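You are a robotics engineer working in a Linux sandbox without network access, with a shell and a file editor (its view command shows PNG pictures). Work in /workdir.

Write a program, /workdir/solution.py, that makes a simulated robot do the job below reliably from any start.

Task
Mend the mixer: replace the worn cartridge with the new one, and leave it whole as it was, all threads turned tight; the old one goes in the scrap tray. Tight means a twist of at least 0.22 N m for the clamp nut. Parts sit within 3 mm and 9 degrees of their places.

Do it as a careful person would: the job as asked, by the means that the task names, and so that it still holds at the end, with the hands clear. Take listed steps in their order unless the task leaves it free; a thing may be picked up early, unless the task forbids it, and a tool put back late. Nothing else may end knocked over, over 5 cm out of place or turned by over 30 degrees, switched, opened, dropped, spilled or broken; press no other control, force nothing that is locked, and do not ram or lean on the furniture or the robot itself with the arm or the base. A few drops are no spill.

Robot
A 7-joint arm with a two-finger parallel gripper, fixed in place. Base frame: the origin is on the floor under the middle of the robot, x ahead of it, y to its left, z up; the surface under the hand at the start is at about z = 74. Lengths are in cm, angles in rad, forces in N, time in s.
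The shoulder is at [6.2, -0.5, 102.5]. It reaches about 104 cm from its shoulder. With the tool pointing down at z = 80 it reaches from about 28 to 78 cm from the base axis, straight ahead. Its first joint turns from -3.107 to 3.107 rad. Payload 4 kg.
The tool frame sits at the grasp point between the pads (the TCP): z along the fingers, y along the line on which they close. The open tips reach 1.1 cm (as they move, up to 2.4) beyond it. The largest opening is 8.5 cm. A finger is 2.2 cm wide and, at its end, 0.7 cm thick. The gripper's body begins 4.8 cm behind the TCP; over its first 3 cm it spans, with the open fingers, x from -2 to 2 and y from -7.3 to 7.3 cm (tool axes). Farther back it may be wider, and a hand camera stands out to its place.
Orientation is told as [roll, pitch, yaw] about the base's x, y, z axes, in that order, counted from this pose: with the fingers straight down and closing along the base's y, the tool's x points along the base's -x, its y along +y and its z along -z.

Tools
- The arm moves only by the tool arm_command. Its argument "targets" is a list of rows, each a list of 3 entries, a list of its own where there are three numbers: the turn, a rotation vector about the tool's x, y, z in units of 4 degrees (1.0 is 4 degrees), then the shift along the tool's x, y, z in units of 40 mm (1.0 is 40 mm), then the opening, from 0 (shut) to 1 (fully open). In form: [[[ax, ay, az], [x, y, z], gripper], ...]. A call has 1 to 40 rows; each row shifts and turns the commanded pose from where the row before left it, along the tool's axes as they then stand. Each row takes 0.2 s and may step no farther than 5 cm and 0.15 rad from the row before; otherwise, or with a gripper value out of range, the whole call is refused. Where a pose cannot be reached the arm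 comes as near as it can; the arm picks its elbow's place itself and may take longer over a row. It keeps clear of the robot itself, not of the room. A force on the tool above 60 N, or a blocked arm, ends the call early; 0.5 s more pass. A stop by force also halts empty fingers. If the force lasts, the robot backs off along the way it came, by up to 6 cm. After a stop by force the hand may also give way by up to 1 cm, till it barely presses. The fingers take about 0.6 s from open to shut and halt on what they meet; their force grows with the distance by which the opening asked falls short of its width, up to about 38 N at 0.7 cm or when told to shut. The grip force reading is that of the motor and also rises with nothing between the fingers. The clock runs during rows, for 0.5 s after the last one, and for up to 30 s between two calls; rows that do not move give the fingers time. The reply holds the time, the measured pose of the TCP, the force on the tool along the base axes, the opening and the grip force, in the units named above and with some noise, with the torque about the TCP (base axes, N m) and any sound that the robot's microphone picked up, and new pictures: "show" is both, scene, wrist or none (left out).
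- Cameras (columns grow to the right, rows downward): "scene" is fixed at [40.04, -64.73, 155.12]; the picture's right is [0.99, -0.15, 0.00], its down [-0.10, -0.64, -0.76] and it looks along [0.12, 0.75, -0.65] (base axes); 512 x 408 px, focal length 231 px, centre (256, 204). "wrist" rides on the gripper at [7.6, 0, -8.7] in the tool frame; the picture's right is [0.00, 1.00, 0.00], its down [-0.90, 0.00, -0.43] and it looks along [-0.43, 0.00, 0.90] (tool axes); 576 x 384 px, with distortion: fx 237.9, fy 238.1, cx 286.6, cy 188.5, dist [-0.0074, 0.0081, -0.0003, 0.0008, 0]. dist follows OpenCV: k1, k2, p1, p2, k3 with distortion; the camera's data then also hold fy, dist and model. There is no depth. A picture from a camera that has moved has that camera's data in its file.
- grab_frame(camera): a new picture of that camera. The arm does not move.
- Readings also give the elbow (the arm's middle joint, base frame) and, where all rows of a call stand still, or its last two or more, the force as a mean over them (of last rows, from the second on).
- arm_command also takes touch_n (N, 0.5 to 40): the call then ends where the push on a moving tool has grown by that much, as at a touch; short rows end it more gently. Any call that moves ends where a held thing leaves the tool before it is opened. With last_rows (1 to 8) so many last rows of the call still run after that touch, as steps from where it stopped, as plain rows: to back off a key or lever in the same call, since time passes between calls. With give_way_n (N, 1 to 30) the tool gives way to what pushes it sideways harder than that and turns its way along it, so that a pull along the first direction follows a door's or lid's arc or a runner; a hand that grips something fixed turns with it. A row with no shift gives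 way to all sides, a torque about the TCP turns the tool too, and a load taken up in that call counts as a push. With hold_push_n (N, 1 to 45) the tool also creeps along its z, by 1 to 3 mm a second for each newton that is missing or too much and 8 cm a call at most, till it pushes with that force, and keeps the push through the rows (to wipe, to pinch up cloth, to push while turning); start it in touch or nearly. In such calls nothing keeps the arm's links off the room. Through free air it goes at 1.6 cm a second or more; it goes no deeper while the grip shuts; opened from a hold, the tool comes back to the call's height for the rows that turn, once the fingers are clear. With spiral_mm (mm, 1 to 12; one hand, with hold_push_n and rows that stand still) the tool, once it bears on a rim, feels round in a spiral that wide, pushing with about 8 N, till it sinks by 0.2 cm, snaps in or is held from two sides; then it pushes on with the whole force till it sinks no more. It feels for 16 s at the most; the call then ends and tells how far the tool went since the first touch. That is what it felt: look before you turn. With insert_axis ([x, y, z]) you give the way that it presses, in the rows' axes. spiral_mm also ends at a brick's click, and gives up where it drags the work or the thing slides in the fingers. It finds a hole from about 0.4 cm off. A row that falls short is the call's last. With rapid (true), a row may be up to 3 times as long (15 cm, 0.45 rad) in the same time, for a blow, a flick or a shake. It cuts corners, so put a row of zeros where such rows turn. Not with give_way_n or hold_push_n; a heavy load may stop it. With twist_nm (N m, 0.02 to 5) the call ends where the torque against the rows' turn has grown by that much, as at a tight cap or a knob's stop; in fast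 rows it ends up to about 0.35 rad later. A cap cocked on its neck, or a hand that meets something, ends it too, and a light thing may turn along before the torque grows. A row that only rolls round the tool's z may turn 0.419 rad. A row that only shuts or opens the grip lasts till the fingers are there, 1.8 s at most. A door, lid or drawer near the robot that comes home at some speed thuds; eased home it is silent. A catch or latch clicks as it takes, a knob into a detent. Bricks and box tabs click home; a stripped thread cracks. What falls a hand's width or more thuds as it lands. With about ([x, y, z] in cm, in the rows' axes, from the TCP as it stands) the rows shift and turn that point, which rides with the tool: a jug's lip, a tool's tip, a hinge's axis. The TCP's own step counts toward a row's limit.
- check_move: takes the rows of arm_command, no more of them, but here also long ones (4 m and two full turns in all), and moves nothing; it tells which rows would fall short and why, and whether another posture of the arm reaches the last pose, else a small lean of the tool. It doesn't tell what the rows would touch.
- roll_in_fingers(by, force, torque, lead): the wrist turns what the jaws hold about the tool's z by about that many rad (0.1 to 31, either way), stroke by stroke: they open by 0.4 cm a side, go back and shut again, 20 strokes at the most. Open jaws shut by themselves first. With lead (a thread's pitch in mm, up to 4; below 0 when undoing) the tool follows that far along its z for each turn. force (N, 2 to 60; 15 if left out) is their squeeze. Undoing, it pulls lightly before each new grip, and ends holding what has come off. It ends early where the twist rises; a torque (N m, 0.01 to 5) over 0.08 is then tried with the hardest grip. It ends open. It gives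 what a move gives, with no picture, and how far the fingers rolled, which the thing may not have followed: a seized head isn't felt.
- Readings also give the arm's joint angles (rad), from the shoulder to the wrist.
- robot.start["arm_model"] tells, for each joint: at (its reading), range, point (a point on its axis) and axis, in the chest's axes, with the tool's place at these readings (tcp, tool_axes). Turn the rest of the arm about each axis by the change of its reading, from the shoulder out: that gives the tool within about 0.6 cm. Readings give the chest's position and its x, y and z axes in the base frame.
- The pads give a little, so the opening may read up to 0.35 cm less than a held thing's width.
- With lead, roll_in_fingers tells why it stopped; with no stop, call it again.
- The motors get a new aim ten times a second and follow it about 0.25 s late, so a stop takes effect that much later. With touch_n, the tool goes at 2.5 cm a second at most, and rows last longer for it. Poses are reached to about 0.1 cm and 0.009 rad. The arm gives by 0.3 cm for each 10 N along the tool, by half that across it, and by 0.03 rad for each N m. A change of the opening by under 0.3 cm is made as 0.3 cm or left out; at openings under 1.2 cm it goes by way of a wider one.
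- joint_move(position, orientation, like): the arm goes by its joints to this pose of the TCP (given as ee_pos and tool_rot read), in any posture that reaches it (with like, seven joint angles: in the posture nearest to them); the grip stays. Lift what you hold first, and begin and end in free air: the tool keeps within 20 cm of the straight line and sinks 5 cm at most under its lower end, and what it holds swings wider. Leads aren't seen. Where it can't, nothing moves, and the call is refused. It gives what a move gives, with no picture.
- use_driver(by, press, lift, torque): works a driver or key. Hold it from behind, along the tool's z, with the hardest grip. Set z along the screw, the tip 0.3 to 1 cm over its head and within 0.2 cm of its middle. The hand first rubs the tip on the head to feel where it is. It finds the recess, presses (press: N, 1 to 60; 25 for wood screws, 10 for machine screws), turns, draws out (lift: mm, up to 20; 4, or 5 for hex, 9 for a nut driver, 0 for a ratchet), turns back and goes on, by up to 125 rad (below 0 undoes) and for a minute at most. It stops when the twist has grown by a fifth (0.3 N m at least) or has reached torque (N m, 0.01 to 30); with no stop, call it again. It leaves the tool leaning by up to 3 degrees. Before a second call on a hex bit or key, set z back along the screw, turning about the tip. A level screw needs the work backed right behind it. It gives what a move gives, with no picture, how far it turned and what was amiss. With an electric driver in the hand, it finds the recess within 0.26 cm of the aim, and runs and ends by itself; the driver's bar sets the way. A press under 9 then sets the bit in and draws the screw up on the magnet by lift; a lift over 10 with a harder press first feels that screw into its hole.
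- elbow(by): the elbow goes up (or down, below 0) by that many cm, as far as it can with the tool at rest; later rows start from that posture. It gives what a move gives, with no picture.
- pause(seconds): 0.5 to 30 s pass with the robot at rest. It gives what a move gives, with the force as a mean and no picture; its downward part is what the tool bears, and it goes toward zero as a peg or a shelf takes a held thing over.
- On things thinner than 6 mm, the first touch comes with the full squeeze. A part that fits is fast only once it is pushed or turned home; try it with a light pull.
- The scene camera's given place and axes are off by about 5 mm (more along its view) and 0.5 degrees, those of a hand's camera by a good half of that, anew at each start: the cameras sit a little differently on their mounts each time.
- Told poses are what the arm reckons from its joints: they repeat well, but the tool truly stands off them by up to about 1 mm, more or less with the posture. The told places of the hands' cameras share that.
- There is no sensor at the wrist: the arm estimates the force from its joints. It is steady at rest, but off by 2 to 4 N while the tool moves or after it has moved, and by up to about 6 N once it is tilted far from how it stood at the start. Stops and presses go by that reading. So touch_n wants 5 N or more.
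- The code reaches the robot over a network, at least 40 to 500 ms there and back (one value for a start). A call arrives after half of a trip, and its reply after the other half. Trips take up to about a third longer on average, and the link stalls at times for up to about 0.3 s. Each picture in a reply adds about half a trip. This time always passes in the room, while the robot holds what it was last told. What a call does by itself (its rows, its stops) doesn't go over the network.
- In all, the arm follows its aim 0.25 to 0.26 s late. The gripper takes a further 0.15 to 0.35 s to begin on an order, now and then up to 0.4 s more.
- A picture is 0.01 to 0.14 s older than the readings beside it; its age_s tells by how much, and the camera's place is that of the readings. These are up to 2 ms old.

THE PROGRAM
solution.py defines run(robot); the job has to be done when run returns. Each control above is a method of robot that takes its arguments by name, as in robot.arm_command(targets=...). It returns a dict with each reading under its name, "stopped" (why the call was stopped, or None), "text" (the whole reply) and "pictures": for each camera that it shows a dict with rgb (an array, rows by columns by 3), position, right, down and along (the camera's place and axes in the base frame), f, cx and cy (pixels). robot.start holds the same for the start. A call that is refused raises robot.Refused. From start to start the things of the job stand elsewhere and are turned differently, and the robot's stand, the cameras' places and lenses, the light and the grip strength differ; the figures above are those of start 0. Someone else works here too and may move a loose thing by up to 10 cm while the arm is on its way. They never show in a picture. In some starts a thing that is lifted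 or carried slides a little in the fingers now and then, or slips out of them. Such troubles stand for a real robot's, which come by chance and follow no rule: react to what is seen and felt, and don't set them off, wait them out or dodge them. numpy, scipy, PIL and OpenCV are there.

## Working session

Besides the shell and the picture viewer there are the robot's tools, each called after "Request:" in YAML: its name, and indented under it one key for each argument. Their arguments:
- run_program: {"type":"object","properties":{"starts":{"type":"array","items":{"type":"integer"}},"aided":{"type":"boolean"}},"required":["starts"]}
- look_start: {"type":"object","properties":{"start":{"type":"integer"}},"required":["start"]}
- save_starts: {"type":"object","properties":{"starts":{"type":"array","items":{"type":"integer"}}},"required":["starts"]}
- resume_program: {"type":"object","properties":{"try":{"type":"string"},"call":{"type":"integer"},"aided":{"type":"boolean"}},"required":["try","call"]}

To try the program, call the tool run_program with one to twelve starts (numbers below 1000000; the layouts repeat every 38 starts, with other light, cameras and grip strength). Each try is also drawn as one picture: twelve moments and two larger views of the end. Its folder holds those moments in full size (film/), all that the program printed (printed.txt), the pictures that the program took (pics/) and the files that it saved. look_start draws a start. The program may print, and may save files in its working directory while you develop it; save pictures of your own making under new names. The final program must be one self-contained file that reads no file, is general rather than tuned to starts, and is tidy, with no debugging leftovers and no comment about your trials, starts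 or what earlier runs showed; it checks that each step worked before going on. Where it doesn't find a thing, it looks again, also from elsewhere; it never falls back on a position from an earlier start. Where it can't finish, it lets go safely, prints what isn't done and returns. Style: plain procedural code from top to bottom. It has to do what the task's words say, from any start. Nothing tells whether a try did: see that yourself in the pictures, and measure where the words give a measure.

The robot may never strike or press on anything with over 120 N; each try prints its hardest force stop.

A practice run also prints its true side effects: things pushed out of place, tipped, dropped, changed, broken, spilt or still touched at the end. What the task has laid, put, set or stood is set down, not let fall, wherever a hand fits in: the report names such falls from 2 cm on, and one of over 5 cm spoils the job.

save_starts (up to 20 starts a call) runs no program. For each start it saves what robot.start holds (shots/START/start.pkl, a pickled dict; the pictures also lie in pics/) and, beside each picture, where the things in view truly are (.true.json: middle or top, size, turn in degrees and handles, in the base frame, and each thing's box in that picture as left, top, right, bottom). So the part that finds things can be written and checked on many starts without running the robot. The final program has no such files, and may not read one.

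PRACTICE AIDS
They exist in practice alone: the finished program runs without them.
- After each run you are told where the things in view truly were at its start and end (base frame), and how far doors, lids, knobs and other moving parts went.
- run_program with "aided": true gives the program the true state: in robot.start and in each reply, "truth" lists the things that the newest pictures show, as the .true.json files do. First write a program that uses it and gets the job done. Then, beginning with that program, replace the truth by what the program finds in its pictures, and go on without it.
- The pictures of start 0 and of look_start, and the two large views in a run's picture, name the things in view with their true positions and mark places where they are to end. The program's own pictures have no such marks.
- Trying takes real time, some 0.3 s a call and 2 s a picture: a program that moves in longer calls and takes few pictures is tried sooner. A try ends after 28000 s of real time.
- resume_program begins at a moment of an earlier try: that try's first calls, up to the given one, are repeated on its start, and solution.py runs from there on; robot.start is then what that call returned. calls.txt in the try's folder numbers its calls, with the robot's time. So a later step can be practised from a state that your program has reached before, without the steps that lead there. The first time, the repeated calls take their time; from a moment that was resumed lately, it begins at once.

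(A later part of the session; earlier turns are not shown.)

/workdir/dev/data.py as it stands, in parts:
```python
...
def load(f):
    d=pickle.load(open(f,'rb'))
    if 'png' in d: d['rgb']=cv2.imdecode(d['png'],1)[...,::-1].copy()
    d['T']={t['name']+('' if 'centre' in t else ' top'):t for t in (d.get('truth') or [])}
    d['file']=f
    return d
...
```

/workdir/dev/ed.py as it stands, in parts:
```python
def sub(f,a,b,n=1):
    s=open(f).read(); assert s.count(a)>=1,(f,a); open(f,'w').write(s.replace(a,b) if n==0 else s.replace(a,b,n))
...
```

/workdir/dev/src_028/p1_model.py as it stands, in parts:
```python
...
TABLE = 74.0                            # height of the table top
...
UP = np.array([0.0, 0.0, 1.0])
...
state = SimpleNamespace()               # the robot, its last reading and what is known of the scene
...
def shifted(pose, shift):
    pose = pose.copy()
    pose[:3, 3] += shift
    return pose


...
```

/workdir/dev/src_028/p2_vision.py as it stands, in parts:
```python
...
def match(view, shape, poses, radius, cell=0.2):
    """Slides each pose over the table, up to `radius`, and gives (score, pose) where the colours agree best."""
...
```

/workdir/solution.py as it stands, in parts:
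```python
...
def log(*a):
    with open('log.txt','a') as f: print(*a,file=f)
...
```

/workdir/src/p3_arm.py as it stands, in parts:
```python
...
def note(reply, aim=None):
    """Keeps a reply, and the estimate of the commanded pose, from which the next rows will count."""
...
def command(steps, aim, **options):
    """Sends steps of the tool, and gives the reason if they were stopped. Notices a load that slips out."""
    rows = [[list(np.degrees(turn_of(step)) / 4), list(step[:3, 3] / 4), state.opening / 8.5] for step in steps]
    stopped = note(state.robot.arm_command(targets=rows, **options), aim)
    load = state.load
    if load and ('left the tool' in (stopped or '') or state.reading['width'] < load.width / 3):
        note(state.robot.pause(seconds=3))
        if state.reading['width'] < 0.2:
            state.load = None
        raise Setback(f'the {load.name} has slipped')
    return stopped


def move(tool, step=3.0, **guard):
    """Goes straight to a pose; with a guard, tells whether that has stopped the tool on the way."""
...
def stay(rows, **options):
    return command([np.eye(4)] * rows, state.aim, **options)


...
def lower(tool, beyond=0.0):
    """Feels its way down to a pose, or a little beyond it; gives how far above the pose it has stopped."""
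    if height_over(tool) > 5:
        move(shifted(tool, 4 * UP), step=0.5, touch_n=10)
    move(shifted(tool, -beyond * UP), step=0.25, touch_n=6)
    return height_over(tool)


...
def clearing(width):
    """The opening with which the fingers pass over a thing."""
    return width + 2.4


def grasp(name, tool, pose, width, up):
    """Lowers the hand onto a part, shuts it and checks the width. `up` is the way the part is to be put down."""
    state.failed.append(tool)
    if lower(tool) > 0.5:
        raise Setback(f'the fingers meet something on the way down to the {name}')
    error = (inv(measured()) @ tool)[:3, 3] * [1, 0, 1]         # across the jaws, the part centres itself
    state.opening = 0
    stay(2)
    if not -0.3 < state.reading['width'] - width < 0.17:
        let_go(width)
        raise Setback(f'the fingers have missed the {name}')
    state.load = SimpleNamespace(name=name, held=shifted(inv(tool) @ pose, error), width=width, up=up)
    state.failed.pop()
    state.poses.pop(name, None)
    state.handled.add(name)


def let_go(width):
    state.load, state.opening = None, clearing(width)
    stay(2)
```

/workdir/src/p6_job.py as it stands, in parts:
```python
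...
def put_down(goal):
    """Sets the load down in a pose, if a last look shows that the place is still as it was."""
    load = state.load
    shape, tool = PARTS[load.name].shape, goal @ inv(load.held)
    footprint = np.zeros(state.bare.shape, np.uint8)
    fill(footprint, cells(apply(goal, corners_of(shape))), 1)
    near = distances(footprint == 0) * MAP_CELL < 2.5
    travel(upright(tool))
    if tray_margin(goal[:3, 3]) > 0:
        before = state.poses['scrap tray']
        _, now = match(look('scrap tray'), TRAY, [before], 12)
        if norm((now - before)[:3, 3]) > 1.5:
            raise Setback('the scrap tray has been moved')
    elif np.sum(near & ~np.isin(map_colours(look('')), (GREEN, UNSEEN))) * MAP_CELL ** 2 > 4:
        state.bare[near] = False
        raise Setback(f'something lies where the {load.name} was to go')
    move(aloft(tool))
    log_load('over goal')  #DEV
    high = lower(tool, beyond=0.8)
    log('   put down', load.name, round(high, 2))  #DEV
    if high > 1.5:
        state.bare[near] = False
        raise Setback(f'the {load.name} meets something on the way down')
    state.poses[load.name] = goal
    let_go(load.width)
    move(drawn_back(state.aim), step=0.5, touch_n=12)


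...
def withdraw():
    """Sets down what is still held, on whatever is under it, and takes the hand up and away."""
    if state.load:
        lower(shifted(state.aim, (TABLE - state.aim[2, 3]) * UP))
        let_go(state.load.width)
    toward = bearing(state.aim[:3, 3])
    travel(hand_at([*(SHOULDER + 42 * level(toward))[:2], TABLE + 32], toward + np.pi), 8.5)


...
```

Request:
run_program:
  starts: [26,27,30,18,19,23,29,31,1,21,36,8]
  aided: true

```text
start 26: the program ran to its end; ended at 881 s after 296 calls; force stops 0; side effects: none; picture: runs/029_start26/film.png
truly, at the start (base frame, cm): new cartridge middle [63.1, 4.8, 77.9], turned -141.0 degrees; mixer lever middle [69.7, 9.0, 88.6], turned -90.0 degrees; trim dome middle [72.5, 9.0, 85.2], turned -90.0 degrees; scrap tray top [73.4, -15.8, 74.4], turned 143.0 degrees
truly, at the end (base frame, cm): mixer lever middle [69.8, 9.0, 88.6], turned -90.0 degrees; trim dome middle [72.5, 9.0, 85.2], turned -90.0 degrees; worn cartridge middle [73.6, -15.7, 78.3], turned -60.0 degrees; scrap tray top [73.4, -15.8, 74.4], turned 143.0 degrees
Setback: the lever has slipped.
Setback: the worn cartridge has not come off.
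The mixer is mended.

start 27: the program ran to its end; ended at 786 s after 257 calls; force stops 0; side effects: none; picture: runs/029_start27/film.png
truly, at the start (base frame, cm): new cartridge middle [60.8, 0.6, 77.9], turned 57.0 degrees; mixer lever middle [59.7, 14.0, 88.6], turned -90.0 degrees; trim dome middle [62.5, 14.0, 85.2], turned -90.0 degrees; scrap tray top [60.5, -16.0, 74.4], turned -90.0 degrees
truly, at the end (base frame, cm): mixer lever middle [59.8, 14.1, 88.6], turned -90.0 degrees; trim dome middle [62.5, 14.0, 85.2], turned -89.0 degrees; worn cartridge middle [60.5, -16.1, 78.3], turned -120.0 degrees; scrap tray top [60.5, -16.0, 74.4], turned -90.0 degrees; scrap tray middle [60.5, -16.0, 75.5], turned -90.0 degrees
The mixer is mended.

start 30: the program ran to its end; ended at 805 s after 283 calls; force stops 0; side effects: none; picture: runs/029_start30/film.png
truly, at the start (base frame, cm): new cartridge middle [41.4, -13.4, 77.9], turned -29.0 degrees; mixer lever middle [59.7, 4.0, 88.6], turned -90.0 degrees; trim dome middle [62.5, 4.0, 85.2], turned -90.0 degrees; scrap tray top [67.7, -16.1, 74.4], turned -178.0 degrees
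truly, at the end (base frame, cm): mixer lever middle [59.8, 4.1, 88.6], turned -90.0 degrees; trim dome middle [62.5, 4.0, 85.2], turned -97.0 degrees; worn cartridge middle [67.9, -15.9, 78.3], turned -90.0 degrees; scrap tray top [67.7, -16.1, 74.4], turned -178.0 degrees; scrap tray middle [67.7, -16.1, 75.5], turned -178.0 degrees
Setback: the fingers have missed the trim dome.
The mixer is mended.

start 18: the program ran to its end; ended at 375 s after 130 calls; force stops 0; side effects: mx worn is still touched; picture: runs/029_start18/film.png
truly, at the start (base frame, cm): new cartridge middle [64.5, -8.5, 77.9], turned 52.0 degrees; mixer lever middle [59.7, 4.0, 88.6], turned -90.0 degrees; trim dome middle [62.5, 4.0, 85.2], turned -90.0 degrees; scrap tray top [60.5, -26.0, 74.4], turned -90.0 degrees
truly, at the end (base frame, cm): new cartridge middle [64.5, -8.5, 77.9], turned 52.0 degrees; limit ring middle [62.5, 28.1, 74.5], turned -90.0 degrees; mixer lever middle [50.9, 19.1, 75.8], turned -90.0 degrees; clamp nut middle [50.3, 31.1, 77.4], turned 95.0 degrees; trim dome middle [50.5, -11.0, 75.7], turned -96.0 degrees; worn cartridge middle [50.2, 31.1, 77.9], turned 90.0 degrees; scrap tray top [60.5, -26.0, 74.4], turned -90.0 degrees; mixer leaflet middle [81.2, -0.5, 87.3], turned -84.0 degrees
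Setback: the clamp nut has slipped.
Setback: the clamp nut has slipped.
Setback: the clamp nut has slipped.
Setback: the clamp nut has slipped.
Setback: the clamp nut has slipped.
Setback: the clamp nut has slipped.
Setback: the clamp nut has slipped.
Setback: the clamp nut has slipped.
Setback: the clamp nut has slipped.
Setback: the clamp nut has slipped.
The hand may not be clear: the clamp nut has slipped.
Not done: unscrew the clamp nut, scrap the worn cartridge, fit the new cartridge, tighten the clamp nut, fit the limit ring, fit the trim dome, fit the lever.

start 19: the program ran to its end; ended at 756 s after 258 calls; force stops 0; side effects: none; picture: runs/029_start19/film.png
truly, at the start (base frame, cm): new cartridge middle [67.1, -8.2, 77.9], turned -84.0 degrees; mixer lever middle [64.7, 4.0, 88.6], turned -90.0 degrees; trim dome middle [67.5, 4.0, 85.2], turned -90.0 degrees; scrap tray top [65.5, -26.0, 74.4], turned -90.0 degrees
truly, at the end (base frame, cm): mixer lever middle [64.8, 4.1, 88.6], turned -91.0 degrees; trim dome middle [67.5, 4.0, 85.2], turned -90.0 degrees; worn cartridge middle [65.5, -26.1, 78.3], turned -120.0 degrees; scrap tray top [65.5, -26.0, 74.4], turned -90.0 degrees
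The mixer is mended.

start 23: the program ran to its end; ended at 748 s after 256 calls; force stops 0; side effects: none; picture: runs/029_start23/film.png
truly, at the start (base frame, cm): new cartridge middle [71.7, -1.0, 77.9], turned 87.0 degrees; mixer lever middle [69.7, 9.0, 88.6], turned -90.0 degrees; trim dome middle [72.5, 9.0, 85.2], turned -90.0 degrees; scrap tray top [61.9, -13.3, 74.4], turned -17.0 degrees
truly, at the end (base frame, cm): mixer lever middle [69.8, 9.0, 88.6], turned -90.0 degrees; trim dome middle [72.5, 9.0, 85.2], turned -86.0 degrees; worn cartridge middle [61.8, -13.4, 78.3], turned -90.0 degrees; scrap tray top [61.9, -13.3, 74.4], turned -17.0 degrees; scrap tray middle [61.9, -13.3, 75.5], turned -17.0 degrees
The mixer is mended.

start 29: the program ran to its end; ended at 749 s after 258 calls; force stops 0; side effects: none; picture: runs/029_start29/film.png
truly, at the start (base frame, cm): new cartridge middle [51.1, -9.3, 77.9], turned 87.0 degrees; mixer lever middle [64.7, -1.0, 88.6], turned -90.0 degrees; trim dome middle [67.5, -1.0, 85.2], turned -90.0 degrees; scrap tray top [56.1, -20.1, 74.4], turned 106.0 degrees
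truly, at the end (base frame, cm): mixer lever middle [64.8, -1.0, 88.6], turned -90.0 degrees; trim dome middle [67.5, -1.0, 85.2], turned -90.0 degrees; worn cartridge middle [56.4, -20.2, 78.3], turned -120.0 degrees; scrap tray top [56.1, -20.1, 74.4], turned 106.0 degrees; scrap tray middle [56.1, -20.1, 75.5], turned 106.0 degrees
The mixer is mended.

start 31: the program ran to its end; ended at 759 s after 258 calls; force stops 0; side effects: none; picture: runs/029_start31/film.png
truly, at the start (base frame, cm): new cartridge middle [48.2, 6.7, 77.9], turned -16.0 degrees; mixer lever middle [59.7, 14.0, 88.6], turned -90.0 degrees; trim dome middle [62.5, 14.0, 85.2], turned -90.0 degrees; scrap tray top [60.5, -16.0, 74.4], turned -90.0 degrees
truly, at the end (base frame, cm): mixer lever middle [59.8, 14.0, 88.6], turned -90.0 degrees; trim dome middle [62.5, 14.0, 85.2], turned -90.0 degrees; worn cartridge middle [60.6, -16.0, 78.3], turned -120.0 degrees; scrap tray top [60.5, -16.0, 74.4], turned -90.0 degrees; scrap tray middle [60.5, -16.0, 75.5], turned -90.0 degrees
The mixer is mended.

start 1: the program ran to its end; ended at 784 s after 261 calls; force stops 0; side effects: none; picture: runs/029_start1/film.png
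truly, at the start (base frame, cm): new cartridge middle [60.5, -3.7, 77.9], turned -151.0 degrees; mixer lever middle [64.7, 9.0, 88.6], turned -90.0 degrees; trim dome middle [67.5, 9.0, 85.2], turned -90.0 degrees; scrap tray top [65.5, -21.0, 74.4], turned -90.0 degrees
truly, at the end (base frame, cm): mixer lever middle [64.8, 9.0, 88.6], turned -90.0 degrees; trim dome middle [67.5, 9.0, 85.2], turned -111.0 degrees; worn cartridge middle [65.5, -21.1, 78.3], turned -120.0 degrees; scrap tray top [65.5, -21.0, 74.4], turned -90.0 degrees
Setback: the trim dome has slipped.
The mixer is mended.

start 21: the program ran to its end; ended at 830 s after 275 calls; force stops 0; side effects: none; picture: runs/029_start21/film.png
truly, at the start (base frame, cm): new cartridge middle [77.0, -4.5, 77.9], turned 147.0 degrees; mixer lever middle [59.7, 4.0, 88.6], turned -90.0 degrees; trim dome middle [62.5, 4.0, 85.2], turned -90.0 degrees; scrap tray top [60.9, -14.9, 74.4], turned 72.0 degrees
truly, at the end (base frame, cm): mixer lever middle [59.8, 4.0, 88.6], turned -90.0 degrees; trim dome middle [62.5, 4.0, 85.2], turned -90.0 degrees; worn cartridge middle [61.0, -15.0, 78.3], turned -120.0 degrees; scrap tray top [60.9, -14.9, 74.4], turned 71.0 degrees; scrap tray middle [60.9, -14.9, 75.5], turned 71.0 degrees
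The mixer is mended.

start 36: the program ran to its end; ended at 729 s after 256 calls; force stops 0; side effects: none; picture: runs/029_start36/film.png
truly, at the start (base frame, cm): new cartridge middle [49.1, -1.7, 77.9], turned -147.0 degrees; mixer lever middle [59.7, 9.0, 88.6], turned -90.0 degrees; trim dome middle [62.5, 9.0, 85.2], turned -90.0 degrees; scrap tray top [53.1, -15.2, 74.4], turned -53.0 degrees
truly, at the end (base frame, cm): mixer lever middle [59.8, 9.0, 88.6], turned -90.0 degrees; trim dome middle [62.5, 9.0, 85.2], turned -90.0 degrees; worn cartridge middle [53.4, -15.3, 78.3], turned -120.0 degrees; scrap tray top [53.1, -15.2, 74.4], turned -53.0 degrees; scrap tray middle [53.1, -15.2, 75.5], turned -53.0 degrees
The mixer is mended.

start 8: the program ran to its end; ended at 809 s after 282 calls; force stops 0; side effects: none; picture: runs/029_start8/film.png
truly, at the start (base frame, cm): new cartridge middle [75.5, 2.5, 77.9], turned 91.0 degrees; mixer lever middle [69.7, 19.0, 88.6], turned -90.0 degrees; trim dome middle [72.5, 19.0, 85.2], turned -90.0 degrees; scrap tray top [61.3, 8.5, 74.4], turned -162.0 degrees
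truly, at the end (base frame, cm): mixer lever middle [69.8, 19.0, 88.6], turned -90.0 degrees; trim dome middle [72.5, 19.0, 85.2], turned -74.0 degrees; worn cartridge middle [61.5, 8.5, 78.3], turned -90.0 degrees; scrap tray top [61.3, 8.5, 74.4], turned -162.0 degrees; scrap tray middle [61.3, 8.5, 75.5], turned -162.0 degrees
Setback: the trim dome has slipped.
Setback: the new cartridge has slipped.
The mixer is mended.
```

```bash
cd /workdir && grep -n "" runs/029_start18/log.txt | sed -n '100,175p' | cut -c1-330; ls runs/029_start18 | head -60
```

```text
100:      . picture 28 survey_mixer-measure_opened_mixer
101:      . survey_mixer<measure_opened_mixer t 152.6 p [62.14, 11.66, 91.94] [0.0, -0.002, 1.614] F [-0.2, -0.7, 1.5] w 8.52 j [ 0.4  0.7  0.4  1.2 -0.3  1.2 -1.6]  
102:      . picture 29 survey_mixer-measure_opened_mixer
103:      . survey_mixer<measure_opened_mixer t 154.6 p [62.4, 4.02, 90.91] [-0.002, 0.0, 0.815] F [-0.4, 0.6, 0.8] w 8.52 j [ 0.4  0.8  0.5  1.3 -0.4  1.2 -2.1]  
104:      . picture 30 survey_mixer-measure_opened_mixer
105:MIXER share 0.79 [62.47  4.04] err (array([0.02, 0.04]), np.float64(-0.0)) mount [ 0.08 -0.08  0.22] [-0.21  0.26  0.14]
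106:      . travel<take_off t 157.1 p [62.39, 4.1, 93.41] [-0.002, 0.0, 0.815] F [0.9, 1.0, 1.8] w 8.52 j [ 0.4  0.7  0.6  1.2 -0.4  1.3 -2.1]  
107:      . travel<take_off t 161.1 p [62.47, 4.08, 93.47] [-0.004, 0.004, -3.141] F [-1.3, -0.3, 0.2] w 5.85 j [ 0.1  0.7 -0.   1.2  0.   1.2 -0.1]  
108:      . lower<grasp t 162.7 p [62.44, 4.08, 91.76] [0.004, -0.002, 3.14] F [0.7, 1.3, 1.0] w 5.85 j [ 0.1  0.7 -0.   1.2  0.   1.2 -0.1]  
109:      . lower<grasp t 166.5 p [62.47, 4.07, 87.82] [0.004, -0.002, 3.14] F [-0.6, 0.3, 1.8] w 5.85 j [ 0.1  0.8 -0.   1.3  0.   1.1 -0.1]  
110:      . grasp<take_off t 168.4 p [62.43, 4.05, 87.87] [0.002, 0.001, 3.138] F [1.8, 0.1, 1.7] w 3.4 j [ 0.1  0.7 -0.   1.3  0.   1.1 -0.1]  
111:      . take_off<lay_out t 173.6 p [62.41, 4.06, 93.6] [0.002, 0.001, 3.138] F [0.2, -1.5, 0.6] w 3.4 j [ 0.1  0.7 -0.   1.2  0.   1.2 -0.1]  
112:      . travel<put_down t 175.9 p [62.53, 28.09, 93.58] [0.0, 0.0, 3.14] F [-0.9, 0.2, 1.4] w 3.4 j [ 0.5  0.9  0.   0.9  0.   1.4 -0.5]  
113:      . picture 31 put_down-park
114:      . put_down<park t 176.9 p [62.51, 28.09, 93.6] [-0.005, -0.004, 3.14] F [0.3, 0.6, 1.3] w 3.4 j [ 0.5  0.9 -0.   0.9 -0.   1.4 -0.5]  
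115:      . lower<put_down t 183.1 p [62.42, 28.05, 80.6] [-0.005, -0.004, 3.14] F [0.3, -1.0, 2.1] w 3.4 j [ 0.5  1.  -0.   1.1 -0.   1.1 -0.5]  
116:      . lower<put_down t 187.8 p [62.51, 28.1, 76.56] [-0.005, -0.004, 3.14] F [1.4, 0.6, 1.8] w 3.4 j [ 0.5  1.  -0.   1.1 -0.   1.  -0.5] stopped in row 20: the force on the tool changed by as much as was ask 
117:   put down limit ring 0.04
118:      . let_go<put_down t 189.3 p [62.51, 28.1, 76.56] [-0.005, -0.004, 3.14] F [1.6, 0.4, 1.2] w 5.76 j [ 0.5  1.  -0.   1.1 -0.   1.  -0.5]  
119:      . put_down<park t 191.5 p [62.42, 28.06, 80.59] [-0.005, -0.004, 3.14] F [0.1, 0.4, -0.3] w 5.76 j [ 0.5  1.  -0.   1.1 -0.   1.1 -0.5]  
120:      . travel<look_from t 193.5 p [62.38, 28.15, 93.58] [0.0, 0.002, 3.14] F [-0.3, 0.1, 1.7] w 5.76 j [ 0.5  0.9  0.   0.9 -0.   1.4 -0.5]  
121:      . travel<look_from t 195.0 p [55.66, 24.69, 93.52] [0.007, 0.0, -2.674] F [1.5, -0.3, 1.5] w 8.52 j [ 0.4  0.7 -0.1  1.3  0.1  1.2 -0.1]  
122:      . picture 32 look_from-inspect
123:      . travel<look_from t 198.2 p [62.41, 28.08, 93.44] [-0.004, -0.003, -1.182] F [-0.1, -0.4, 1.2] w 8.52 j [ 0.3  0.9 -0.4  0.9  0.3  1.4  1.3]  
124:      . picture 33 look_from-inspect
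125:   way [0. 0. 1.] 0.95 0.97 [62.47 28.12]
126:   way [1. 0. 0.] 0.3 0.56 [63.28 27.79]
127:SIGHT limit ring merit 0.94 up [0. 0. 1.] [62.47 28.12] err [-0.03  0.02 -0.02] yaw err 0.0 true tilt 0
128:      . travel<take_off t 202.1 p [62.39, 4.02, 93.47] [-0.005, 0.0, -3.14] F [0.0, 0.4, 1.0] w 7.12 j [ 0.1  0.7  0.   1.2 -0.   1.2 -0.1]  
129:      . lower<grasp t 204.3 p [62.44, 4.06, 90.11] [-0.003, 0.0, -3.136] F [0.6, -0.3, 2.4] w 7.12 j [ 0.1  0.7  0.   1.3 -0.   1.1 -0.1]  
130:      . lower<grasp t 208.3 p [62.45, 4.05, 86.05] [-0.003, -0.002, 3.138] F [0.7, -0.9, 1.8] w 7.12 j [ 0.1  0.8  0.   1.3 -0.   1.1 -0.1]  
131:      . grasp<take_off t 210.5 p [62.45, 4.04, 86.07] [-0.002, 0.0, 3.138] F [0.0, -0.8, 2.2] w 4.79 j [ 0.1  0.8  0.   1.3 -0.   1.1 -0.1]  
132:      . roll<unscrew t 221.6 p [62.48, 4.02, 86.15] [0.007, -0.007, -0.145] F [1.3, -0.2, 1.7] w 7.07 j [-0.3  0.9 -0.7  1.3  0.6  1.2  2.5]  ['fingers rolled: -3.002', 'strokes: 2']
133:      . roll<run_nut t 294.0 p [62.43, 4.03, 86.59] [-0.007, -0.003, 0.208] F [0.1, 0.2, 1.2] w 7.07 j [-0.3  0.9 -0.8  1.3  0.6  1.2  2.8]  ['fingers rolled: -12.915', 'strokes: 5']
134:      . roll<run_nut t 313.8 p [62.52, 4.01, 87.18] [-0.004, -0.003, 0.208] F [-0.9, -0.2, 0.0] w 4.79 j [-0.3  0.9 -0.8  1.3  0.6  1.2  2.8] it has come off its thread and is still held ['fingers rolled: -3.142', 'strokes: 2']
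135:      . unscrew<take_off t 314.8 p [62.51, 4.02, 87.16] [-0.004, -0.002, 0.208] F [-0.7, -0.4, 0.0] w 4.79 j [-0.3  0.9 -0.8  1.3  0.6  1.2  2.8]  
136:      . take_off<lay_out t 316.4 p [62.48, 4.03, 88.49] [-0.004, -0.002, 0.206] F [0.9, -1.3, -0.2] w 3.6 j [-0.3  0.9 -0.8  1.3  0.6  1.2  2.8] stopped in row 6: the held thing left the tool; the commanded pose is  
137:      . take_off<lay_out t 320.0 p [62.54, 4.1, 88.92] [-0.005, -0.007, 0.201] F [0.9, 0.2, 8.4] w 1.16 j [-0.3  0.9 -0.8  1.3  0.6  1.2  2.8]  
138:SETBACK the clamp nut has slipped
139:      . travel<put_down t 321.4 p [62.26, 3.83, 90.53] [0.014, 0.039, 0.192] F [9.9, -2.0, -28.6] w 1.09 j [-0.3  0.9 -0.8  1.2  0.6  1.3  2.9]  
140:      . travel<put_down t 325.0 p [62.61, 4.04, 93.64] [-0.003, -0.011, 0.206] F [-0.5, -0.7, 7.8] w 1.0 j [-0.3  0.8 -0.8  1.2  0.6  1.3  2.9]  
141:SETBACK the clamp nut has slipped
142:      . travel<put_down t 330.5 p [50.29, 31.04, 92.97] [0.005, -0.009, -3.138] F [0.8, -0.5, 2.0] w 1.0 j [ 0.6  0.6 -0.   1.3  0.   1.2 -0.6]  
143:      . travel<put_down t 334.1 p [50.28, 31.01, 92.98] [0.005, -0.011, -3.136] F [0.9, 0.2, 1.4] w 1.0 j [ 0.6  0.6 -0.   1.3  0.   1.2 -0.6]  
144:SETBACK the clamp nut has slipped
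145:      . travel<put_down t 335.0 p [50.29, 30.99, 93.48] [0.005, -0.011, -3.136] F [0.3, -0.5, 0.6] w 1.0 j [ 0.6  0.6 -0.   1.3  0.   1.2 -0.6]  
146:      . travel<put_down t 338.6 p [50.29, 30.99, 93.45] [0.005, -0.011, -3.136] F [0.2, -0.5, 0.5] w 1.0 j [ 0.6  0.6 -0.   1.3  0.   1.2 -0.6]  
147:SETBACK the clamp nut has slipped
148:      . travel<put_down t 339.5 p [50.44, 31.04, 93.55] [0.002, 0.002, 3.138] F [0.5, -0.7, -0.2] w 1.0 j [ 0.6  0.6 -0.   1.3  0.   1.2 -0.6]  
149:      . travel<put_down t 343.1 p [50.45, 31.05, 93.53] [0.002, 0.002, 3.138] F [0.7, -0.9, -0.4] w 1.0 j [ 0.6  0.6 -0.   1.3  0.   1.2 -0.6]  
150:SETBACK the clamp nut has slipped
151:      . travel<put_down t 344.0 p [50.45, 31.05, 93.53] [0.002, 0.002, 3.138] F [0.5, -0.7, -0.1] w 1.0 j [ 0.6  0.6 -0.   1.3  0.   1.2 -0.6]  
152:      . travel<put_down t 347.6 p [50.45, 31.05, 93.5] [0.002, 0.002, 3.138] F [0.6, -0.6, -0.1] w 1.0 j [ 0.6  0.6 -0.   1.3  0.   1.2 -0.6]  
153:SETBACK the clamp nut has slipped
154:      . travel<put_down t 348.4 p [50.45, 31.04, 93.46] [-0.01, -0.002, 3.139] F [1.0, 0.1, 1.8] w 1.0 j [ 0.6  0.6 -0.   1.3  0.   1.2 -0.6]  
155:      . travel<put_down t 352.1 p [50.46, 31.05, 93.47] [-0.01, -0.002, 3.139] F [0.8, 0.0, 1.9] w 1.0 j [ 0.6  0.6 -0.   1.3  0.   1.2 -0.6]  
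156:SETBACK the clamp nut has slipped
157:      . travel<put_down t 352.9 p [50.45, 31.06, 93.53] [0.002, 0.002, -3.136] F [1.6, 0.0, 0.2] w 1.0 j [ 0.6  0.6 -0.   1.3  0.   1.2 -0.6]  
158:      . travel<put_down t 356.6 p [50.44, 31.06, 93.53] [0.002, 0.002, -3.136] F [1.6, 0.0, 0.5] w 1.0 j [ 0.6  0.6 -0.   1.3  0.   1.2 -0.6]  
159:SETBACK the clamp nut has slipped
160:      . travel<put_down t 357.5 p [50.42, 31.01, 93.51] [0.002, 0.002, 3.138] F [1.6, 0.1, 0.4] w 1.0 j [ 0.6  0.6 -0.   1.3  0.   1.2 -0.6]  
161:      . travel<put_down t 361.1 p [50.41, 31.0, 93.47] [0.002, 0.002, 3.138] F [1.6, -0.1, 0.1] w 1.0 j [ 0.6  0.6 -0.   1.3  0.   1.2 -0.6]  
162:SETBACK the clamp nut has slipped
163:      . travel<put_down t 362.0 p [50.44, 31.02, 93.6] [-0.001, -0.003, 3.138] F [0.4, -0.4, -0.1] w 1.0 j [ 0.6  0.6 -0.   1.3  0.   1.2 -0.6]  
164:      . travel<put_down t 365.6 p [50.47, 30.98, 93.51] [-0.001, -0.005, 3.138] F [0.3, 1.0, 1.0] w 1.0 j [ 0.6  0.6 -0.   1.3  0.   1.2 -0.6]  
165:SETBACK the clamp nut has slipped
166:      . lower<withdraw t 371.2 p [50.51, 31.07, 82.96] [-0.001, -0.005, 3.138] F [-0.4, -0.7, 2.4] w 1.0 j [ 0.6  0.8 -0.   1.4  0.   0.9 -0.6] stopped in row 25: the force on the tool changed by as much as was ask 
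167:      . lower<withdraw t 374.8 p [50.5, 31.06, 82.96] [-0.001, -0.005, 3.138] F [0.0, -0.3, 1.7] w 1.0 j [ 0.6  0.8 -0.   1.4  0.   0.9 -0.6]  
001_find_mixer-persist.pkl
002_find_mixer-persist.pkl
003_find_mixer-persist.pkl
004_survey_mixer-find_mixer.pkl
005_survey_mixer-find_mixer.pkl
006_survey_mixer-find_mixer.pkl
007_survey_mixer-find_mixer.pkl
008_survey_mixer-find_mixer.pkl
009_survey_mixer-find_mixer.pkl
010_look_from-likely_places.pkl
011_look_from-inspect.pkl
012_look_from-inspect.pkl
013_look_from-likely_places.pkl
014_look_from-inspect.pkl
015_look_from-inspect.pkl
016_put_down-park.pkl
017_look_from-inspect.pkl
018_look_from-inspect.pkl
019_put_down-park.pkl
020_look_from-inspect.pkl
021_look_from-inspect.pkl
022_survey_mixer-measure_opened_mixer.pkl
023_survey_mixer-measure_opened_mixer.pkl
024_survey_mixer-measure_opened_mixer.pkl
025_survey_mixer-measure_opened_mixer.pkl
026_survey_mixer-measure_opened_mixer.pkl
027_survey_mixer-measure_opened_mixer.pkl
028_survey_mixer-measure_opened_mixer.pkl
029_survey_mixer-measure_opened_mixer.pkl
030_survey_mixer-measure_opened_mixer.pkl
031_put_down-park.pkl
032_look_from-inspect.pkl
033_look_from-inspect.pkl
calls.txt
film
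film.png
log.txt
pics
printed.txt
solution.py
```

View /workdir/runs/029_start18/film.png

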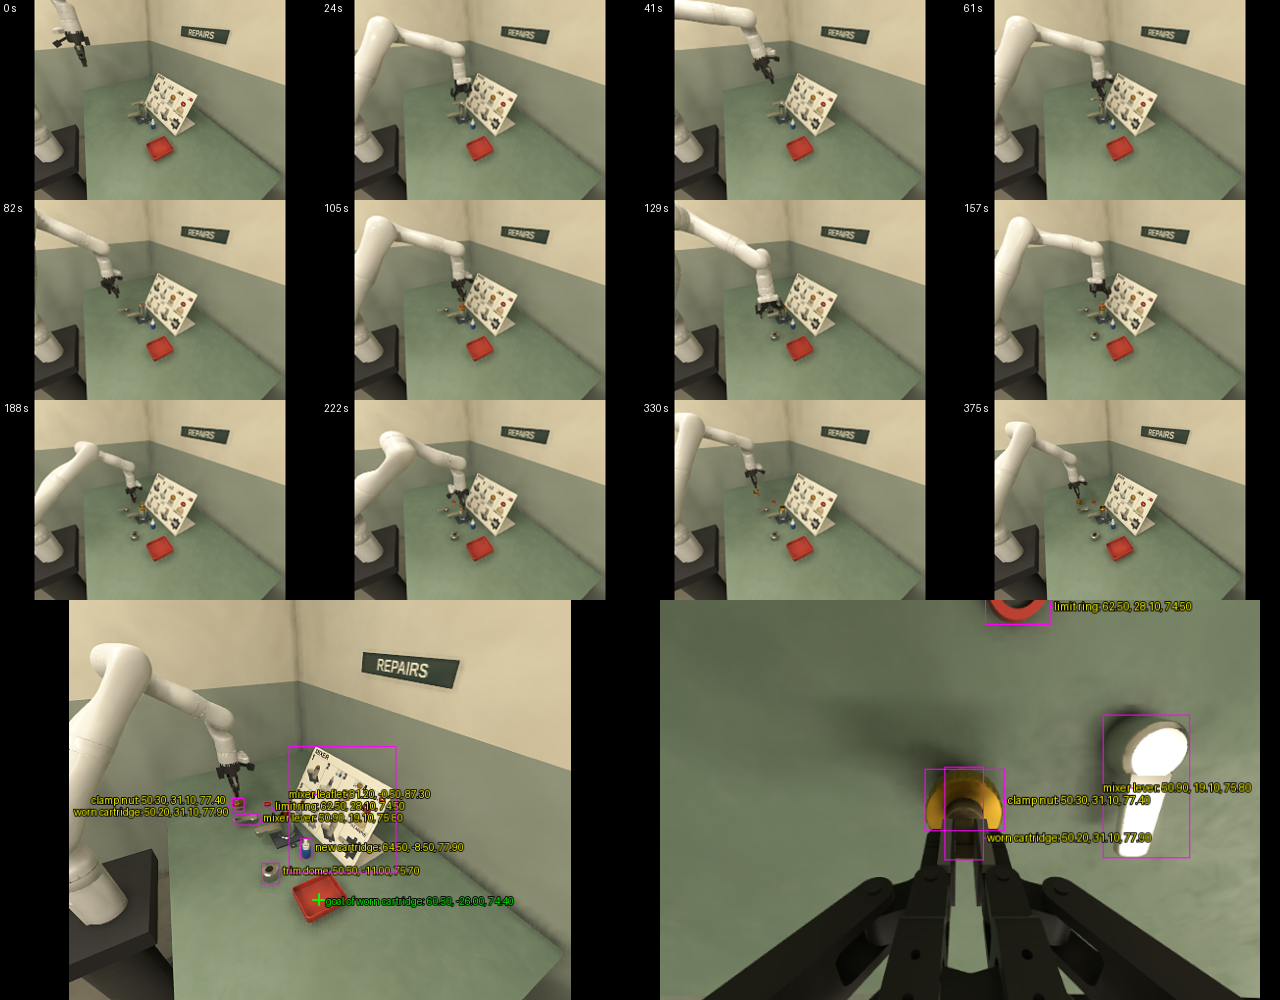

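```bash
cd /workdir && python - <<'E'
import glob,re
for f in sorted(glob.glob('runs/*/log.txt')):
    L=open(f).read().split('\n')
    if 'x_slip' in open(f.replace('log.txt','solution.py')).read() : pass
    for i,l in enumerate(L):
        if l.startswith('SETBACK') and 'slipped' in l:
            a,b=L[i-2],L[i-1]
            g=lambda s:(re.search(r'\. (\S+) t',s) or [0,'?'])[1]+' z'+((re.search(r'p \[[^,]*,[^,]*, ([^\]]*)\]',s) or [0,'?'])[1])+' w'+((re.search(r' w ([\d.-]+)',s) or [0,'?'])[1])+(' LEFT' if 'left the' in s else '')
            if '029_start18' in f and i>142: continue
            print(f[5:-8],l[12:-12],'|',g(a),'|',g(b))
E
```

```text
018_start1 trim dome | travel<put_down z93.53 w0.0 LEFT | travel<put_down z93.53 w0.0
018_start3 lever | travel<put_down z84.54 w0.24 LEFT | travel<put_down z84.52 w0.0
018_start3 lever | travel<put_down z93.59 w0.0 LEFT | travel<put_down z93.58 w0.0
019_start1 lever | travel<mount z87.06 w0.0 LEFT | travel<mount z87.05 w0.0
019_start21 limit ring | lower<put_down z80.87 w1.32 LEFT | lower<put_down z80.84 w0.0
020_start10 new cartridge | travel<mount z93.56 w0.0 LEFT | travel<mount z93.52 w0.0
020_start13 new cartridge | lower<put_down z86.18 w2.31 LEFT | lower<put_down z86.17 w0.0
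020_start8 clamp nut | travel<mount z83.65 w2.33 LEFT | travel<mount z83.64 w0.0
021_start18 limit ring | travel<put_down z93.54 w0.41 LEFT | travel<put_down z93.55 w0.0
021_start24 lever | travel<put_down z93.46 w2.83 LEFT | travel<put_down z93.42 w0.0
027_start25 lever | travel<put_down z85.61 w0.0 LEFT | travel<put_down z85.61 w0.0
027_start32 limit ring | travel<put_down z93.55 w0.0 LEFT | travel<put_down z93.54 w0.0
027_start34 limit ring | lower<put_down z83.34 w0.0 LEFT | lower<put_down z83.32 w0.0
028_start10 new cartridge | travel<mount z91.96 w0.0 LEFT | travel<mount z91.96 w0.0
028_start26 lever | lower<put_down z81.06 w2.07 LEFT | lower<put_down z81.05 w0.0
028_start7 new cartridge | travel<mount z91.56 w0.0 LEFT | travel<mount z91.54 w0.0
029_start1 trim dome | lower<put_down z83.75 w4.23 LEFT | lower<put_down z83.75 w0.0
029_start18 clamp nut | take_off<lay_out z88.49 w3.6 LEFT | take_off<lay_out z88.92 w1.16
029_start18 clamp nut | travel<put_down z90.53 w1.09 | travel<put_down z93.64 w1.0
029_start26 lever | take_off<lay_out z93.39 w1.37 LEFT | take_off<lay_out z93.4 w0.0
029_start8 trim dome | lower<put_down z79.79 w1.35 LEFT | lower<put_down z79.74 w0.0
029_start8 new cartridge | travel<mount z88.78 w0.0 LEFT | travel<mount z88.78 w0.0
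```

```bash
cd /workdir && cat dev/x_slip.py; cat dev/ed.py; cat build.py; grep -n -B8 -A12 "SETBACK" runs/029_start30/log.txt | cut -c1-250
```

```text
# experiment: the hand lets go at random points of its carries
_command=command
def command(steps, aim, **options):
    if not hasattr(DEV,'rng'):
        DEV.rng=np.random.default_rng(int(abs(state.robot.start['ee_pos'][1])*100)+SEED); DEV.drops={}; DEV.loads=False
    load=state.load
    length=sum(norm(s[:3,3]) for s in steps)
    if load and DEV.drops.get(load.name,0)<2 and len(steps)>1 and DEV.rng.random()<length/170:
        DEV.drops[load.name]=DEV.drops.get(load.name,0)+1
        k=DEV.rng.integers(1,len(steps))
        rows=[[list(np.degrees(turn_of(s))/4),list(s[:3,3]/4),(0 if i<k else min(load.width+1.2,8.5))/8.5] for i,s in enumerate(steps[:k+2] if aim[2,3]>state.aim[2,3]-1 else steps[:k]+[np.eye(4)]*2)]
        note(state.robot.arm_command(targets=rows,**options))
        note(state.robot.pause(seconds=3))
        state.opening=min(load.width+1.2,8.5)
        log('DROP',load.name,np.round(np.array(state.reading['ee_pos'])-state.mixer[:3,3],1),'w',state.reading['width'])
        state.load=None
        raise Setback(f'the {load.name} was let go (test)')
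    return _command(steps, aim, **options)
SEED=1
def sub(f,a,b,n=1):
    s=open(f).read(); assert s.count(a)>=1,(f,a); open(f,'w').write(s.replace(a,b) if n==0 else s.replace(a,b,n))
p1,p2,p3,p4,p5,p6=['src/'+x for x in('p1_model.py','p2_vision.py','p3_arm.py','p4_plan.py','p5_look.py','p6_job.py')]
import sys,glob
src=''.join(open(f).read() for f in sorted(glob.glob('src/p*.py')))
if sys.argv[1]=='final':
    src=''.join(l for l in src.splitlines(True) if not l.rstrip().endswith('#DEV'))
else:
    src+='\n\n'+open('dev/hooks.py').read()+''.join('\n'+open(f).read() for f in sys.argv[2:])
open('solution.py','w').write(src); compile(src,'solution.py','exec'); print(len(src.splitlines()),'lines')
295-      . travel<pick_up t 683.7 p [65.55, 22.04, 93.46] [0.0, -0.002, 3.132] F [0.3, -1.5, -0.8] w 7.92 j [ 0.3  0.9 -0.   0.8  0.   1.4 -0.4]  
296-      . pick_up<install t 688.4 p [65.55, 22.04, 83.64] [0.0, -0.001, 3.136] F [-0.4, -0.6, 0.0] w 7.92 j [ 0.3  1.  -0.   1.   0.   1.2 -0.4]  
297-      . picture 58 pick_up-install
298-   hover share 0.74
299-      . lower<grasp t 691.0 p [65.5, 22.07, 80.6] [0.002, -0.002, 3.128] F [-0.9, 0.1, 1.1] w 7.92 j [ 0.3  1.  -0.   1.   0.   1.1 -0.4]  
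300-      . lower<grasp t 695.1 p [65.5, 22.03, 76.52] [0.0, -0.002, 3.128] F [0.0, -0.8, 0.4] w 7.92 j [ 0.3  1.  -0.   1.1  0.   1.  -0.4]  
301-      . grasp<pick_up t 697.1 p [65.5, 22.04, 76.56] [0.0, -0.002, 3.128] F [-0.1, -0.6, 0.3] w 0.0 j [ 0.3  1.  -0.   1.1  0.   1.  -0.4]  
302-      . let_go<grasp t 699.1 p [65.5, 22.04, 76.56] [0.0, -0.002, 3.128] F [0.0, -0.7, 0.5] w 7.97 j [ 0.3  1.  -0.   1.1  0.   1.  -0.4]  
303:SETBACK the fingers have missed the trim dome
304-      . travel<look_from t 701.5 p [65.52, 22.05, 93.46] [0.0, -0.002, 3.128] F [0.0, -0.2, -1.2] w 7.97 j [ 0.3  0.9 -0.   0.8  0.   1.4 -0.4]  
305-      . travel<look_from t 702.8 p [58.39, 19.45, 93.46] [0.002, 0.004, -2.785] F [2.1, 0.2, -0.3] w 8.52 j [ 0.3  0.7 -0.1  1.2  0.1  1.2 -0.1]  
306-      . picture 59 look_from-inspect
307-      . travel<look_from t 705.9 p [65.69, 22.08, 93.51] [0.0, -0.002, -1.286] F [0.4, -0.2, -0.9] w 8.52 j [ 0.2  0.9 -0.4  0.8  0.3  1.4  1.3]  
308-      . picture 60 look_from-inspect
309-   way [0. 0. 1.] 0.26 0.63 [68.59 14.54]
310-   way [1. 0. 0.] 0.28 0.8 [67.64 15.3 ]
311-   way [-0. -0. -1.] 0.31 0.63 [68.52 14.64]
312-      . travel<look_from t 709.5 p [61.36, 11.56, 93.47] [-0.003, 0.0, -2.943] F [1.0, 1.6, -0.7] w 8.52 j [ 0.2  0.7 -0.1  1.2  0.1  1.2 -0. ]  
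313-      . picture 61 look_from-inspect
314-      . travel<look_from t 712.8 p [68.8, 13.17, 93.44] [-0.002, 0.0, -1.435] F [-0.5, -0.9, -0.9] w 8.52 j [ 0.1  0.9 -0.4  0.8  0.3  1.5  1.4]  
315-      . picture 62 look_from-inspect
```

```bash
cd /workdir && python - <<'E'
import glob,re,collections,numpy as np
D=collections.defaultdict(list)
for f in sorted(glob.glob('runs/02[5-9]*/log.txt')+glob.glob('runs/021*/log.txt')):
    for l in open(f):
        m=re.match(r'\s+(put down|entry) (.*) (-?[\d.]+)$',l.rstrip())
        if m: D[m[1],m[2]].append((float(m[3]),f[5:-8]))
for k,v in sorted(D.items()):
    v.sort(); a=np.array([x for x,_ in v])
    print(k,len(v),'min %.2f med %.2f'%(a.min(),np.median(a)),v[-4:])
E
grep -h "come off its thread" runs/029*/log.txt | cut -c1-60,170-300 | head -14
```

```text
('entry', 'clamp nut') 41 min 0.14 med 0.65 [(1.15, '028_start24'), (1.15, '029_start8'), (1.16, '025_start28'), (1.16, '029_start36')]
('entry', 'lever') 39 min 0.11 med 0.18 [(0.62, '029_start27'), (1.16, '029_start26'), (1.17, '025_start25'), (1.47, '025_start32')]
('entry', 'limit ring') 41 min -0.10 med 0.02 [(0.06, '029_start36'), (0.07, '021_start23'), (0.07, '025_start8'), (0.08, '025_start37')]
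('entry', 'new cartridge') 42 min 2.34 med 2.62 [(2.86, '025_start37'), (2.98, '029_start27'), (2.99, '028_start7'), (3.0, '028_start20')]
('entry', 'trim dome') 40 min 0.11 med 0.15 [(0.2, '029_start30'), (0.21, '028_start7'), (0.21, '029_start8'), (1.83, '025_start37')]
('put down', 'clamp nut') 48 min -0.37 med 0.14 [(0.32, '028_start4'), (0.33, '025_start32'), (0.33, '029_start21'), (0.38, '029_start23')]
('put down', 'lever') 53 min -0.19 med -0.05 [(0.17, '027_start25'), (0.24, '027_start25'), (0.49, '027_start32'), (0.6, '027_start34')]
('put down', 'limit ring') 60 min -0.15 med 0.04 [(0.1, '029_start21'), (0.13, '029_start19'), (0.22, '028_start4'), (0.31, '021_start19')]
('put down', 'new cartridge') 9 min -0.05 med 0.09 [(0.11, '021_start27'), (0.11, '028_start13'), (0.21, '028_start10'), (1.03, '029_start21')]
('put down', 'trim dome') 52 min -0.16 med 0.02 [(0.08, '021_start19'), (0.08, '029_start36'), (0.09, '028_start20'), (0.13, '029_start23')]
('put down', 'worn cartridge') 42 min -0.08 med 0.04 [(0.3, '028_start7'), (0.31, '025_start22'), (0.36, '028_start26'), (0.68, '025_start28')]
      . roll<run_nut t 336.2 p [67.59, 9.06, 87.24] [0.002, d is still held ['fingers rolled: -3.142', 'strokes: 2']
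      . roll<run_nut t 313.8 p [62.52, 4.01, 87.18] [-0.004,and is still held ['fingers rolled: -3.142', 'strokes: 2']
      . roll<run_nut t 323.6 p [67.44, 4.01, 87.36] [-0.002,nd is still held ['fingers rolled: -6.283', 'strokes: 3']
      . roll<run_nut t 335.0 p [62.5, 4.01, 87.51] [-0.009,  is still held ['fingers rolled: -3.142', 'strokes: 2']
      . roll<run_nut t 325.8 p [72.46, 9.02, 87.47] [0.009, and is still held ['fingers rolled: -6.109', 'strokes: 3']
      . roll<run_nut t 331.8 p [72.44, 8.98, 87.36] [0.002,  is still held ['fingers rolled: -6.109', 'strokes: 3']
      . roll<run_nut t 323.6 p [67.52, -0.91, 87.26] [-0.005nd is still held ['fingers rolled: -6.283', 'strokes: 3']
      . roll<run_nut t 335.5 p [62.44, 3.93, 87.23] [0.009, d is still held ['fingers rolled: -3.142', 'strokes: 2']
      . roll<run_nut t 313.9 p [62.51, 13.99, 87.13] [0.003,nd is still held ['fingers rolled: -3.142', 'strokes: 2']
      . roll<run_nut t 307.3 p [62.57, 9.01, 87.31] [0.019,  is still held ['fingers rolled: -3.142', 'strokes: 2']
      . roll<run_nut t 338.4 p [72.43, 18.98, 87.22] [-0.002nd is still held ['fingers rolled: -6.283', 'strokes: 3']
```

```bash
cd /workdir && grep -n -B16 -A12 "put down new cartridge" runs/029_start21/log.txt | cut -c1-230
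```

```text
185-   way [1. 0. 0.] 0.2 0.19 [75.82 -7.75]
186-SIGHT new cartridge merit 0.86 up [0. 0. 1.] [77.03 -4.38] err [-0.05 -0.   -0.03] yaw err 0.2 true tilt 0
187-PLAN new cartridge [76.81 -4.23 81.82  2.57  0.21  0.  ] -> [38.43 30.71 81.82  4.71  0.21  0.  ]
188-      . travel<pick_up t 430.9 p [76.8, -4.15, 93.47] [0.004, 0.213, 2.576] F [0.0, -0.8, -1.9] w 3.44 j [ 0.1  0.9  0.2  0.7 -0.1  1.3 -0.5]  
189-      . pick_up<move_aside t 433.8 p [76.82, -4.17, 88.71] [0.004, 0.213, 2.573] F [-0.5, 0.8, -1.4] w 3.44 j [ 0.1  1.   0.2  0.8 -0.1  1.2 -0.5]  
190-      . picture 44 pick_up-move_aside
191-   hover share 0.91
192-      . lower<grasp t 436.4 p [76.79, -4.15, 85.75] [-0.002, 0.208, 2.562] F [-0.7, -0.3, -0.1] w 3.44 j [ 0.1  1.   0.2  0.9 -0.1  1.1 -0.5]  
193-      . lower<grasp t 440.4 p [76.8, -4.18, 81.86] [-0.002, 0.208, 2.562] F [-0.9, -0.7, -0.9] w 3.44 j [ 0.1  1.   0.2  0.9 -0.1  1.  -0.5]  
194-      . grasp<pick_up t 442.0 p [76.81, -4.19, 81.88] [-0.002, 0.206, 2.562] F [-1.0, -0.8, -1.2] w 1.01 j [ 0.1  1.   0.2  0.9 -0.1  1.  -0.5]  
195-      . travel<put_down t 444.1 p [76.76, -4.24, 93.59] [-0.002, 0.206, 2.562] F [0.7, -0.2, -1.9] w 1.01 j [ 0.   0.9  0.2  0.7 -0.1  1.3 -0.5]  
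196-      . travel<put_down t 448.5 p [38.45, 30.71, 93.47] [0.004, 0.0, -1.571] F [1.2, -0.3, -2.1] w 1.01 j [ 0.5  0.5 -0.4  1.7  0.2  1.   0.6]  
197-      . picture 45 put_down-move_aside
198-      . put_down<move_aside t 450.2 p [38.39, 30.63, 93.43] [-0.002, 0.209, -1.574] F [2.0, -0.2, -2.1] w 1.01 j [ 0.2  0.4 -0.5  1.8  0.1  0.8  0.8]  
199-      . lower<put_down t 454.3 p [38.5, 30.66, 85.73] [0.005, 0.211, -1.572] F [1.7, -0.2, -0.4] w 1.01 j [ 0.3  0.5 -0.5  1.9  0.1  0.6  0.8]  
200-      . lower<put_down t 458.2 p [38.48, 30.7, 82.89] [0.005, 0.211, -1.572] F [1.5, 0.7, -0.7] w 1.01 j [ 0.3  0.6 -0.4  2.   0.2  0.5  0.7] stopped in row 15: the force on the tool changed by as much as was ask 
201:   put down new cartridge 1.03
202-      . let_go<put_down t 459.8 p [38.47, 30.69, 82.89] [0.005, 0.211, -1.572] F [1.6, 0.8, -1.0] w 3.36 j [ 0.3  0.6 -0.4  2.   0.2  0.5  0.7]  
203-      . put_down<move_aside t 462.6 p [38.42, 29.83, 86.81] [0.005, 0.211, -1.572] F [1.9, 0.6, -2.6] w 3.36 j [ 0.3  0.5 -0.5  1.9  0.1  0.6  0.8]  
204-      . travel<look_from t 464.2 p [38.45, 29.86, 93.51] [0.005, 0.211, -1.572] F [0.8, 0.3, -1.9] w 3.36 j [ 0.2  0.4 -0.6  1.8  0.1  0.8  0.8]  
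205-      . travel<look_from t 466.3 p [33.04, 25.68, 93.55] [0.0, -0.002, -2.382] F [1.4, 0.4, -1.4] w 8.51 j [ 0.5  0.3 -0.3  1.9  0.1  1.  -0.1]  
206-      . picture 46 look_from-inspect
207-      . travel<look_from t 469.9 p [38.55, 31.02, 93.42] [-0.005, -0.002, -0.878] F [1.1, -0.6, -0.8] w 8.51 j [ 0.3  0.5 -0.6  1.6  0.3  1.1  1.2]  
208-      . picture 47 look_from-inspect
209-   way [0. 0. 1.] 0.96 0.75 [38.51 31.16]
210-   way [1. 0. 0.] 0.2 0.18 [36.18 34.02]
211-SIGHT new cartridge merit 0.83 up [0. 0. 1.] [38.51 31.16] err [-0.04 -0.05 -0.02] yaw err 0.2 true tilt 0
212-PLAN new cartridge [38.51 31.16 81.85  3.13  0.    0.  ] -> [62.44  3.98 88.85  3.14 -0.   -0.  ]
213-      . travel<pick_up t 475.3 p [38.49, 31.21, 93.45] [0.0, 0.0, 3.126] F [0.2, -1.5, -1.1] w 3.39 j [ 0.7  0.4 -0.1  1.7  0.   1.  -0.8]  
```

```bash
cd /workdir && cp -r src dev/src_029 && python - <<'E'
exec(open('dev/ed.py').read())
sub(p3,"""    if load and ('left the tool' in (stopped or '') or state.reading['width'] < load.width / 3):
        note(state.robot.pause(seconds=3))
        if state.reading['width'] < 0.2:
            state.load = None
        raise Setback""","""    if load and ('left the tool' in (stopped or '') or state.reading['width'] < 0.7 * load.width):
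        state.load = None
        note(state.robot.pause(seconds=3))
        if state.reading['width'] > 0.2:        # the fingers have caught it again, or shut on the stem above it
            set_down(load.width)
        raise Setback""")
sub(p3,"""    state.load = SimpleNamespace(name=name, held=shifted(inv(tool) @ pose, error), width=width, up=up)
""","""    state.load = SimpleNamespace(name=name, held=shifted(inv(tool) @ pose, error), up=up, met=0,
                                 width=min(width, state.reading['width']))
""")
sub(p3,"""    state.load, state.opening = None, clearing(width)
    stay(2)
""","""    state.load, state.opening = None, clearing(width)
    stay(2)


def set_down(width):
    \"\"\"Lowers what is in the fingers onto whatever is under it, and lets it go.\"\"\"
    state.load = None
    move(shifted(state.aim, (TABLE - state.aim[2, 3]) * UP), step=0.25, touch_n=6)
    let_go(width)
""")
sub(p6,"""    if high > 1.5:
        state.bare[near] = False
""","""    if high > 1.5 and abs(high - load.met) > 0.3:       # the same height at two places is a load that hangs low
        state.bare[near], load.met = False, high
""")
sub(p6,"""    \"\"\"Sets down what is still held, on whatever is under it, and takes the hand up and away.\"\"\"
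    if state.load:
        lower(shifted(state.aim, (TABLE - state.aim[2, 3]) * UP))
        let_go(state.load.width)
""","""    \"\"\"Sets down what is still held, and takes the hand up and away.\"\"\"
    if state.load:
        set_down(state.load.width)
""")
E
python build.py dev
```

```text
1226 lines
```

Request:
run_program:
  starts: [18]
  aided: true

```text
start 18: the program ran to its end; ended at 787 s after 272 calls; force stops 0; side effects: none; picture: runs/030_start18/film.png
truly, at the start (base frame, cm): new cartridge middle [64.5, -8.5, 77.9], turned 52.0 degrees; mixer lever middle [59.7, 4.0, 88.6], turned -90.0 degrees; trim dome middle [62.5, 4.0, 85.2], turned -90.0 degrees; scrap tray top [60.5, -26.0, 74.4], turned -90.0 degrees
truly, at the end (base frame, cm): mixer lever middle [59.8, 4.0, 88.6], turned -90.0 degrees; trim dome middle [62.5, 4.0, 85.2], turned -95.0 degrees; worn cartridge middle [60.6, -26.1, 78.3], turned -120.0 degrees; scrap tray top [60.5, -26.0, 74.4], turned -90.0 degrees; mixer leaflet middle [81.2, -0.5, 87.3], turned -84.0 degrees; scrap tray middle [60.5, -26.0, 75.5], turned -90.0 degrees
Setback: the lever is no longer where it was.
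The mixer is mended.
```

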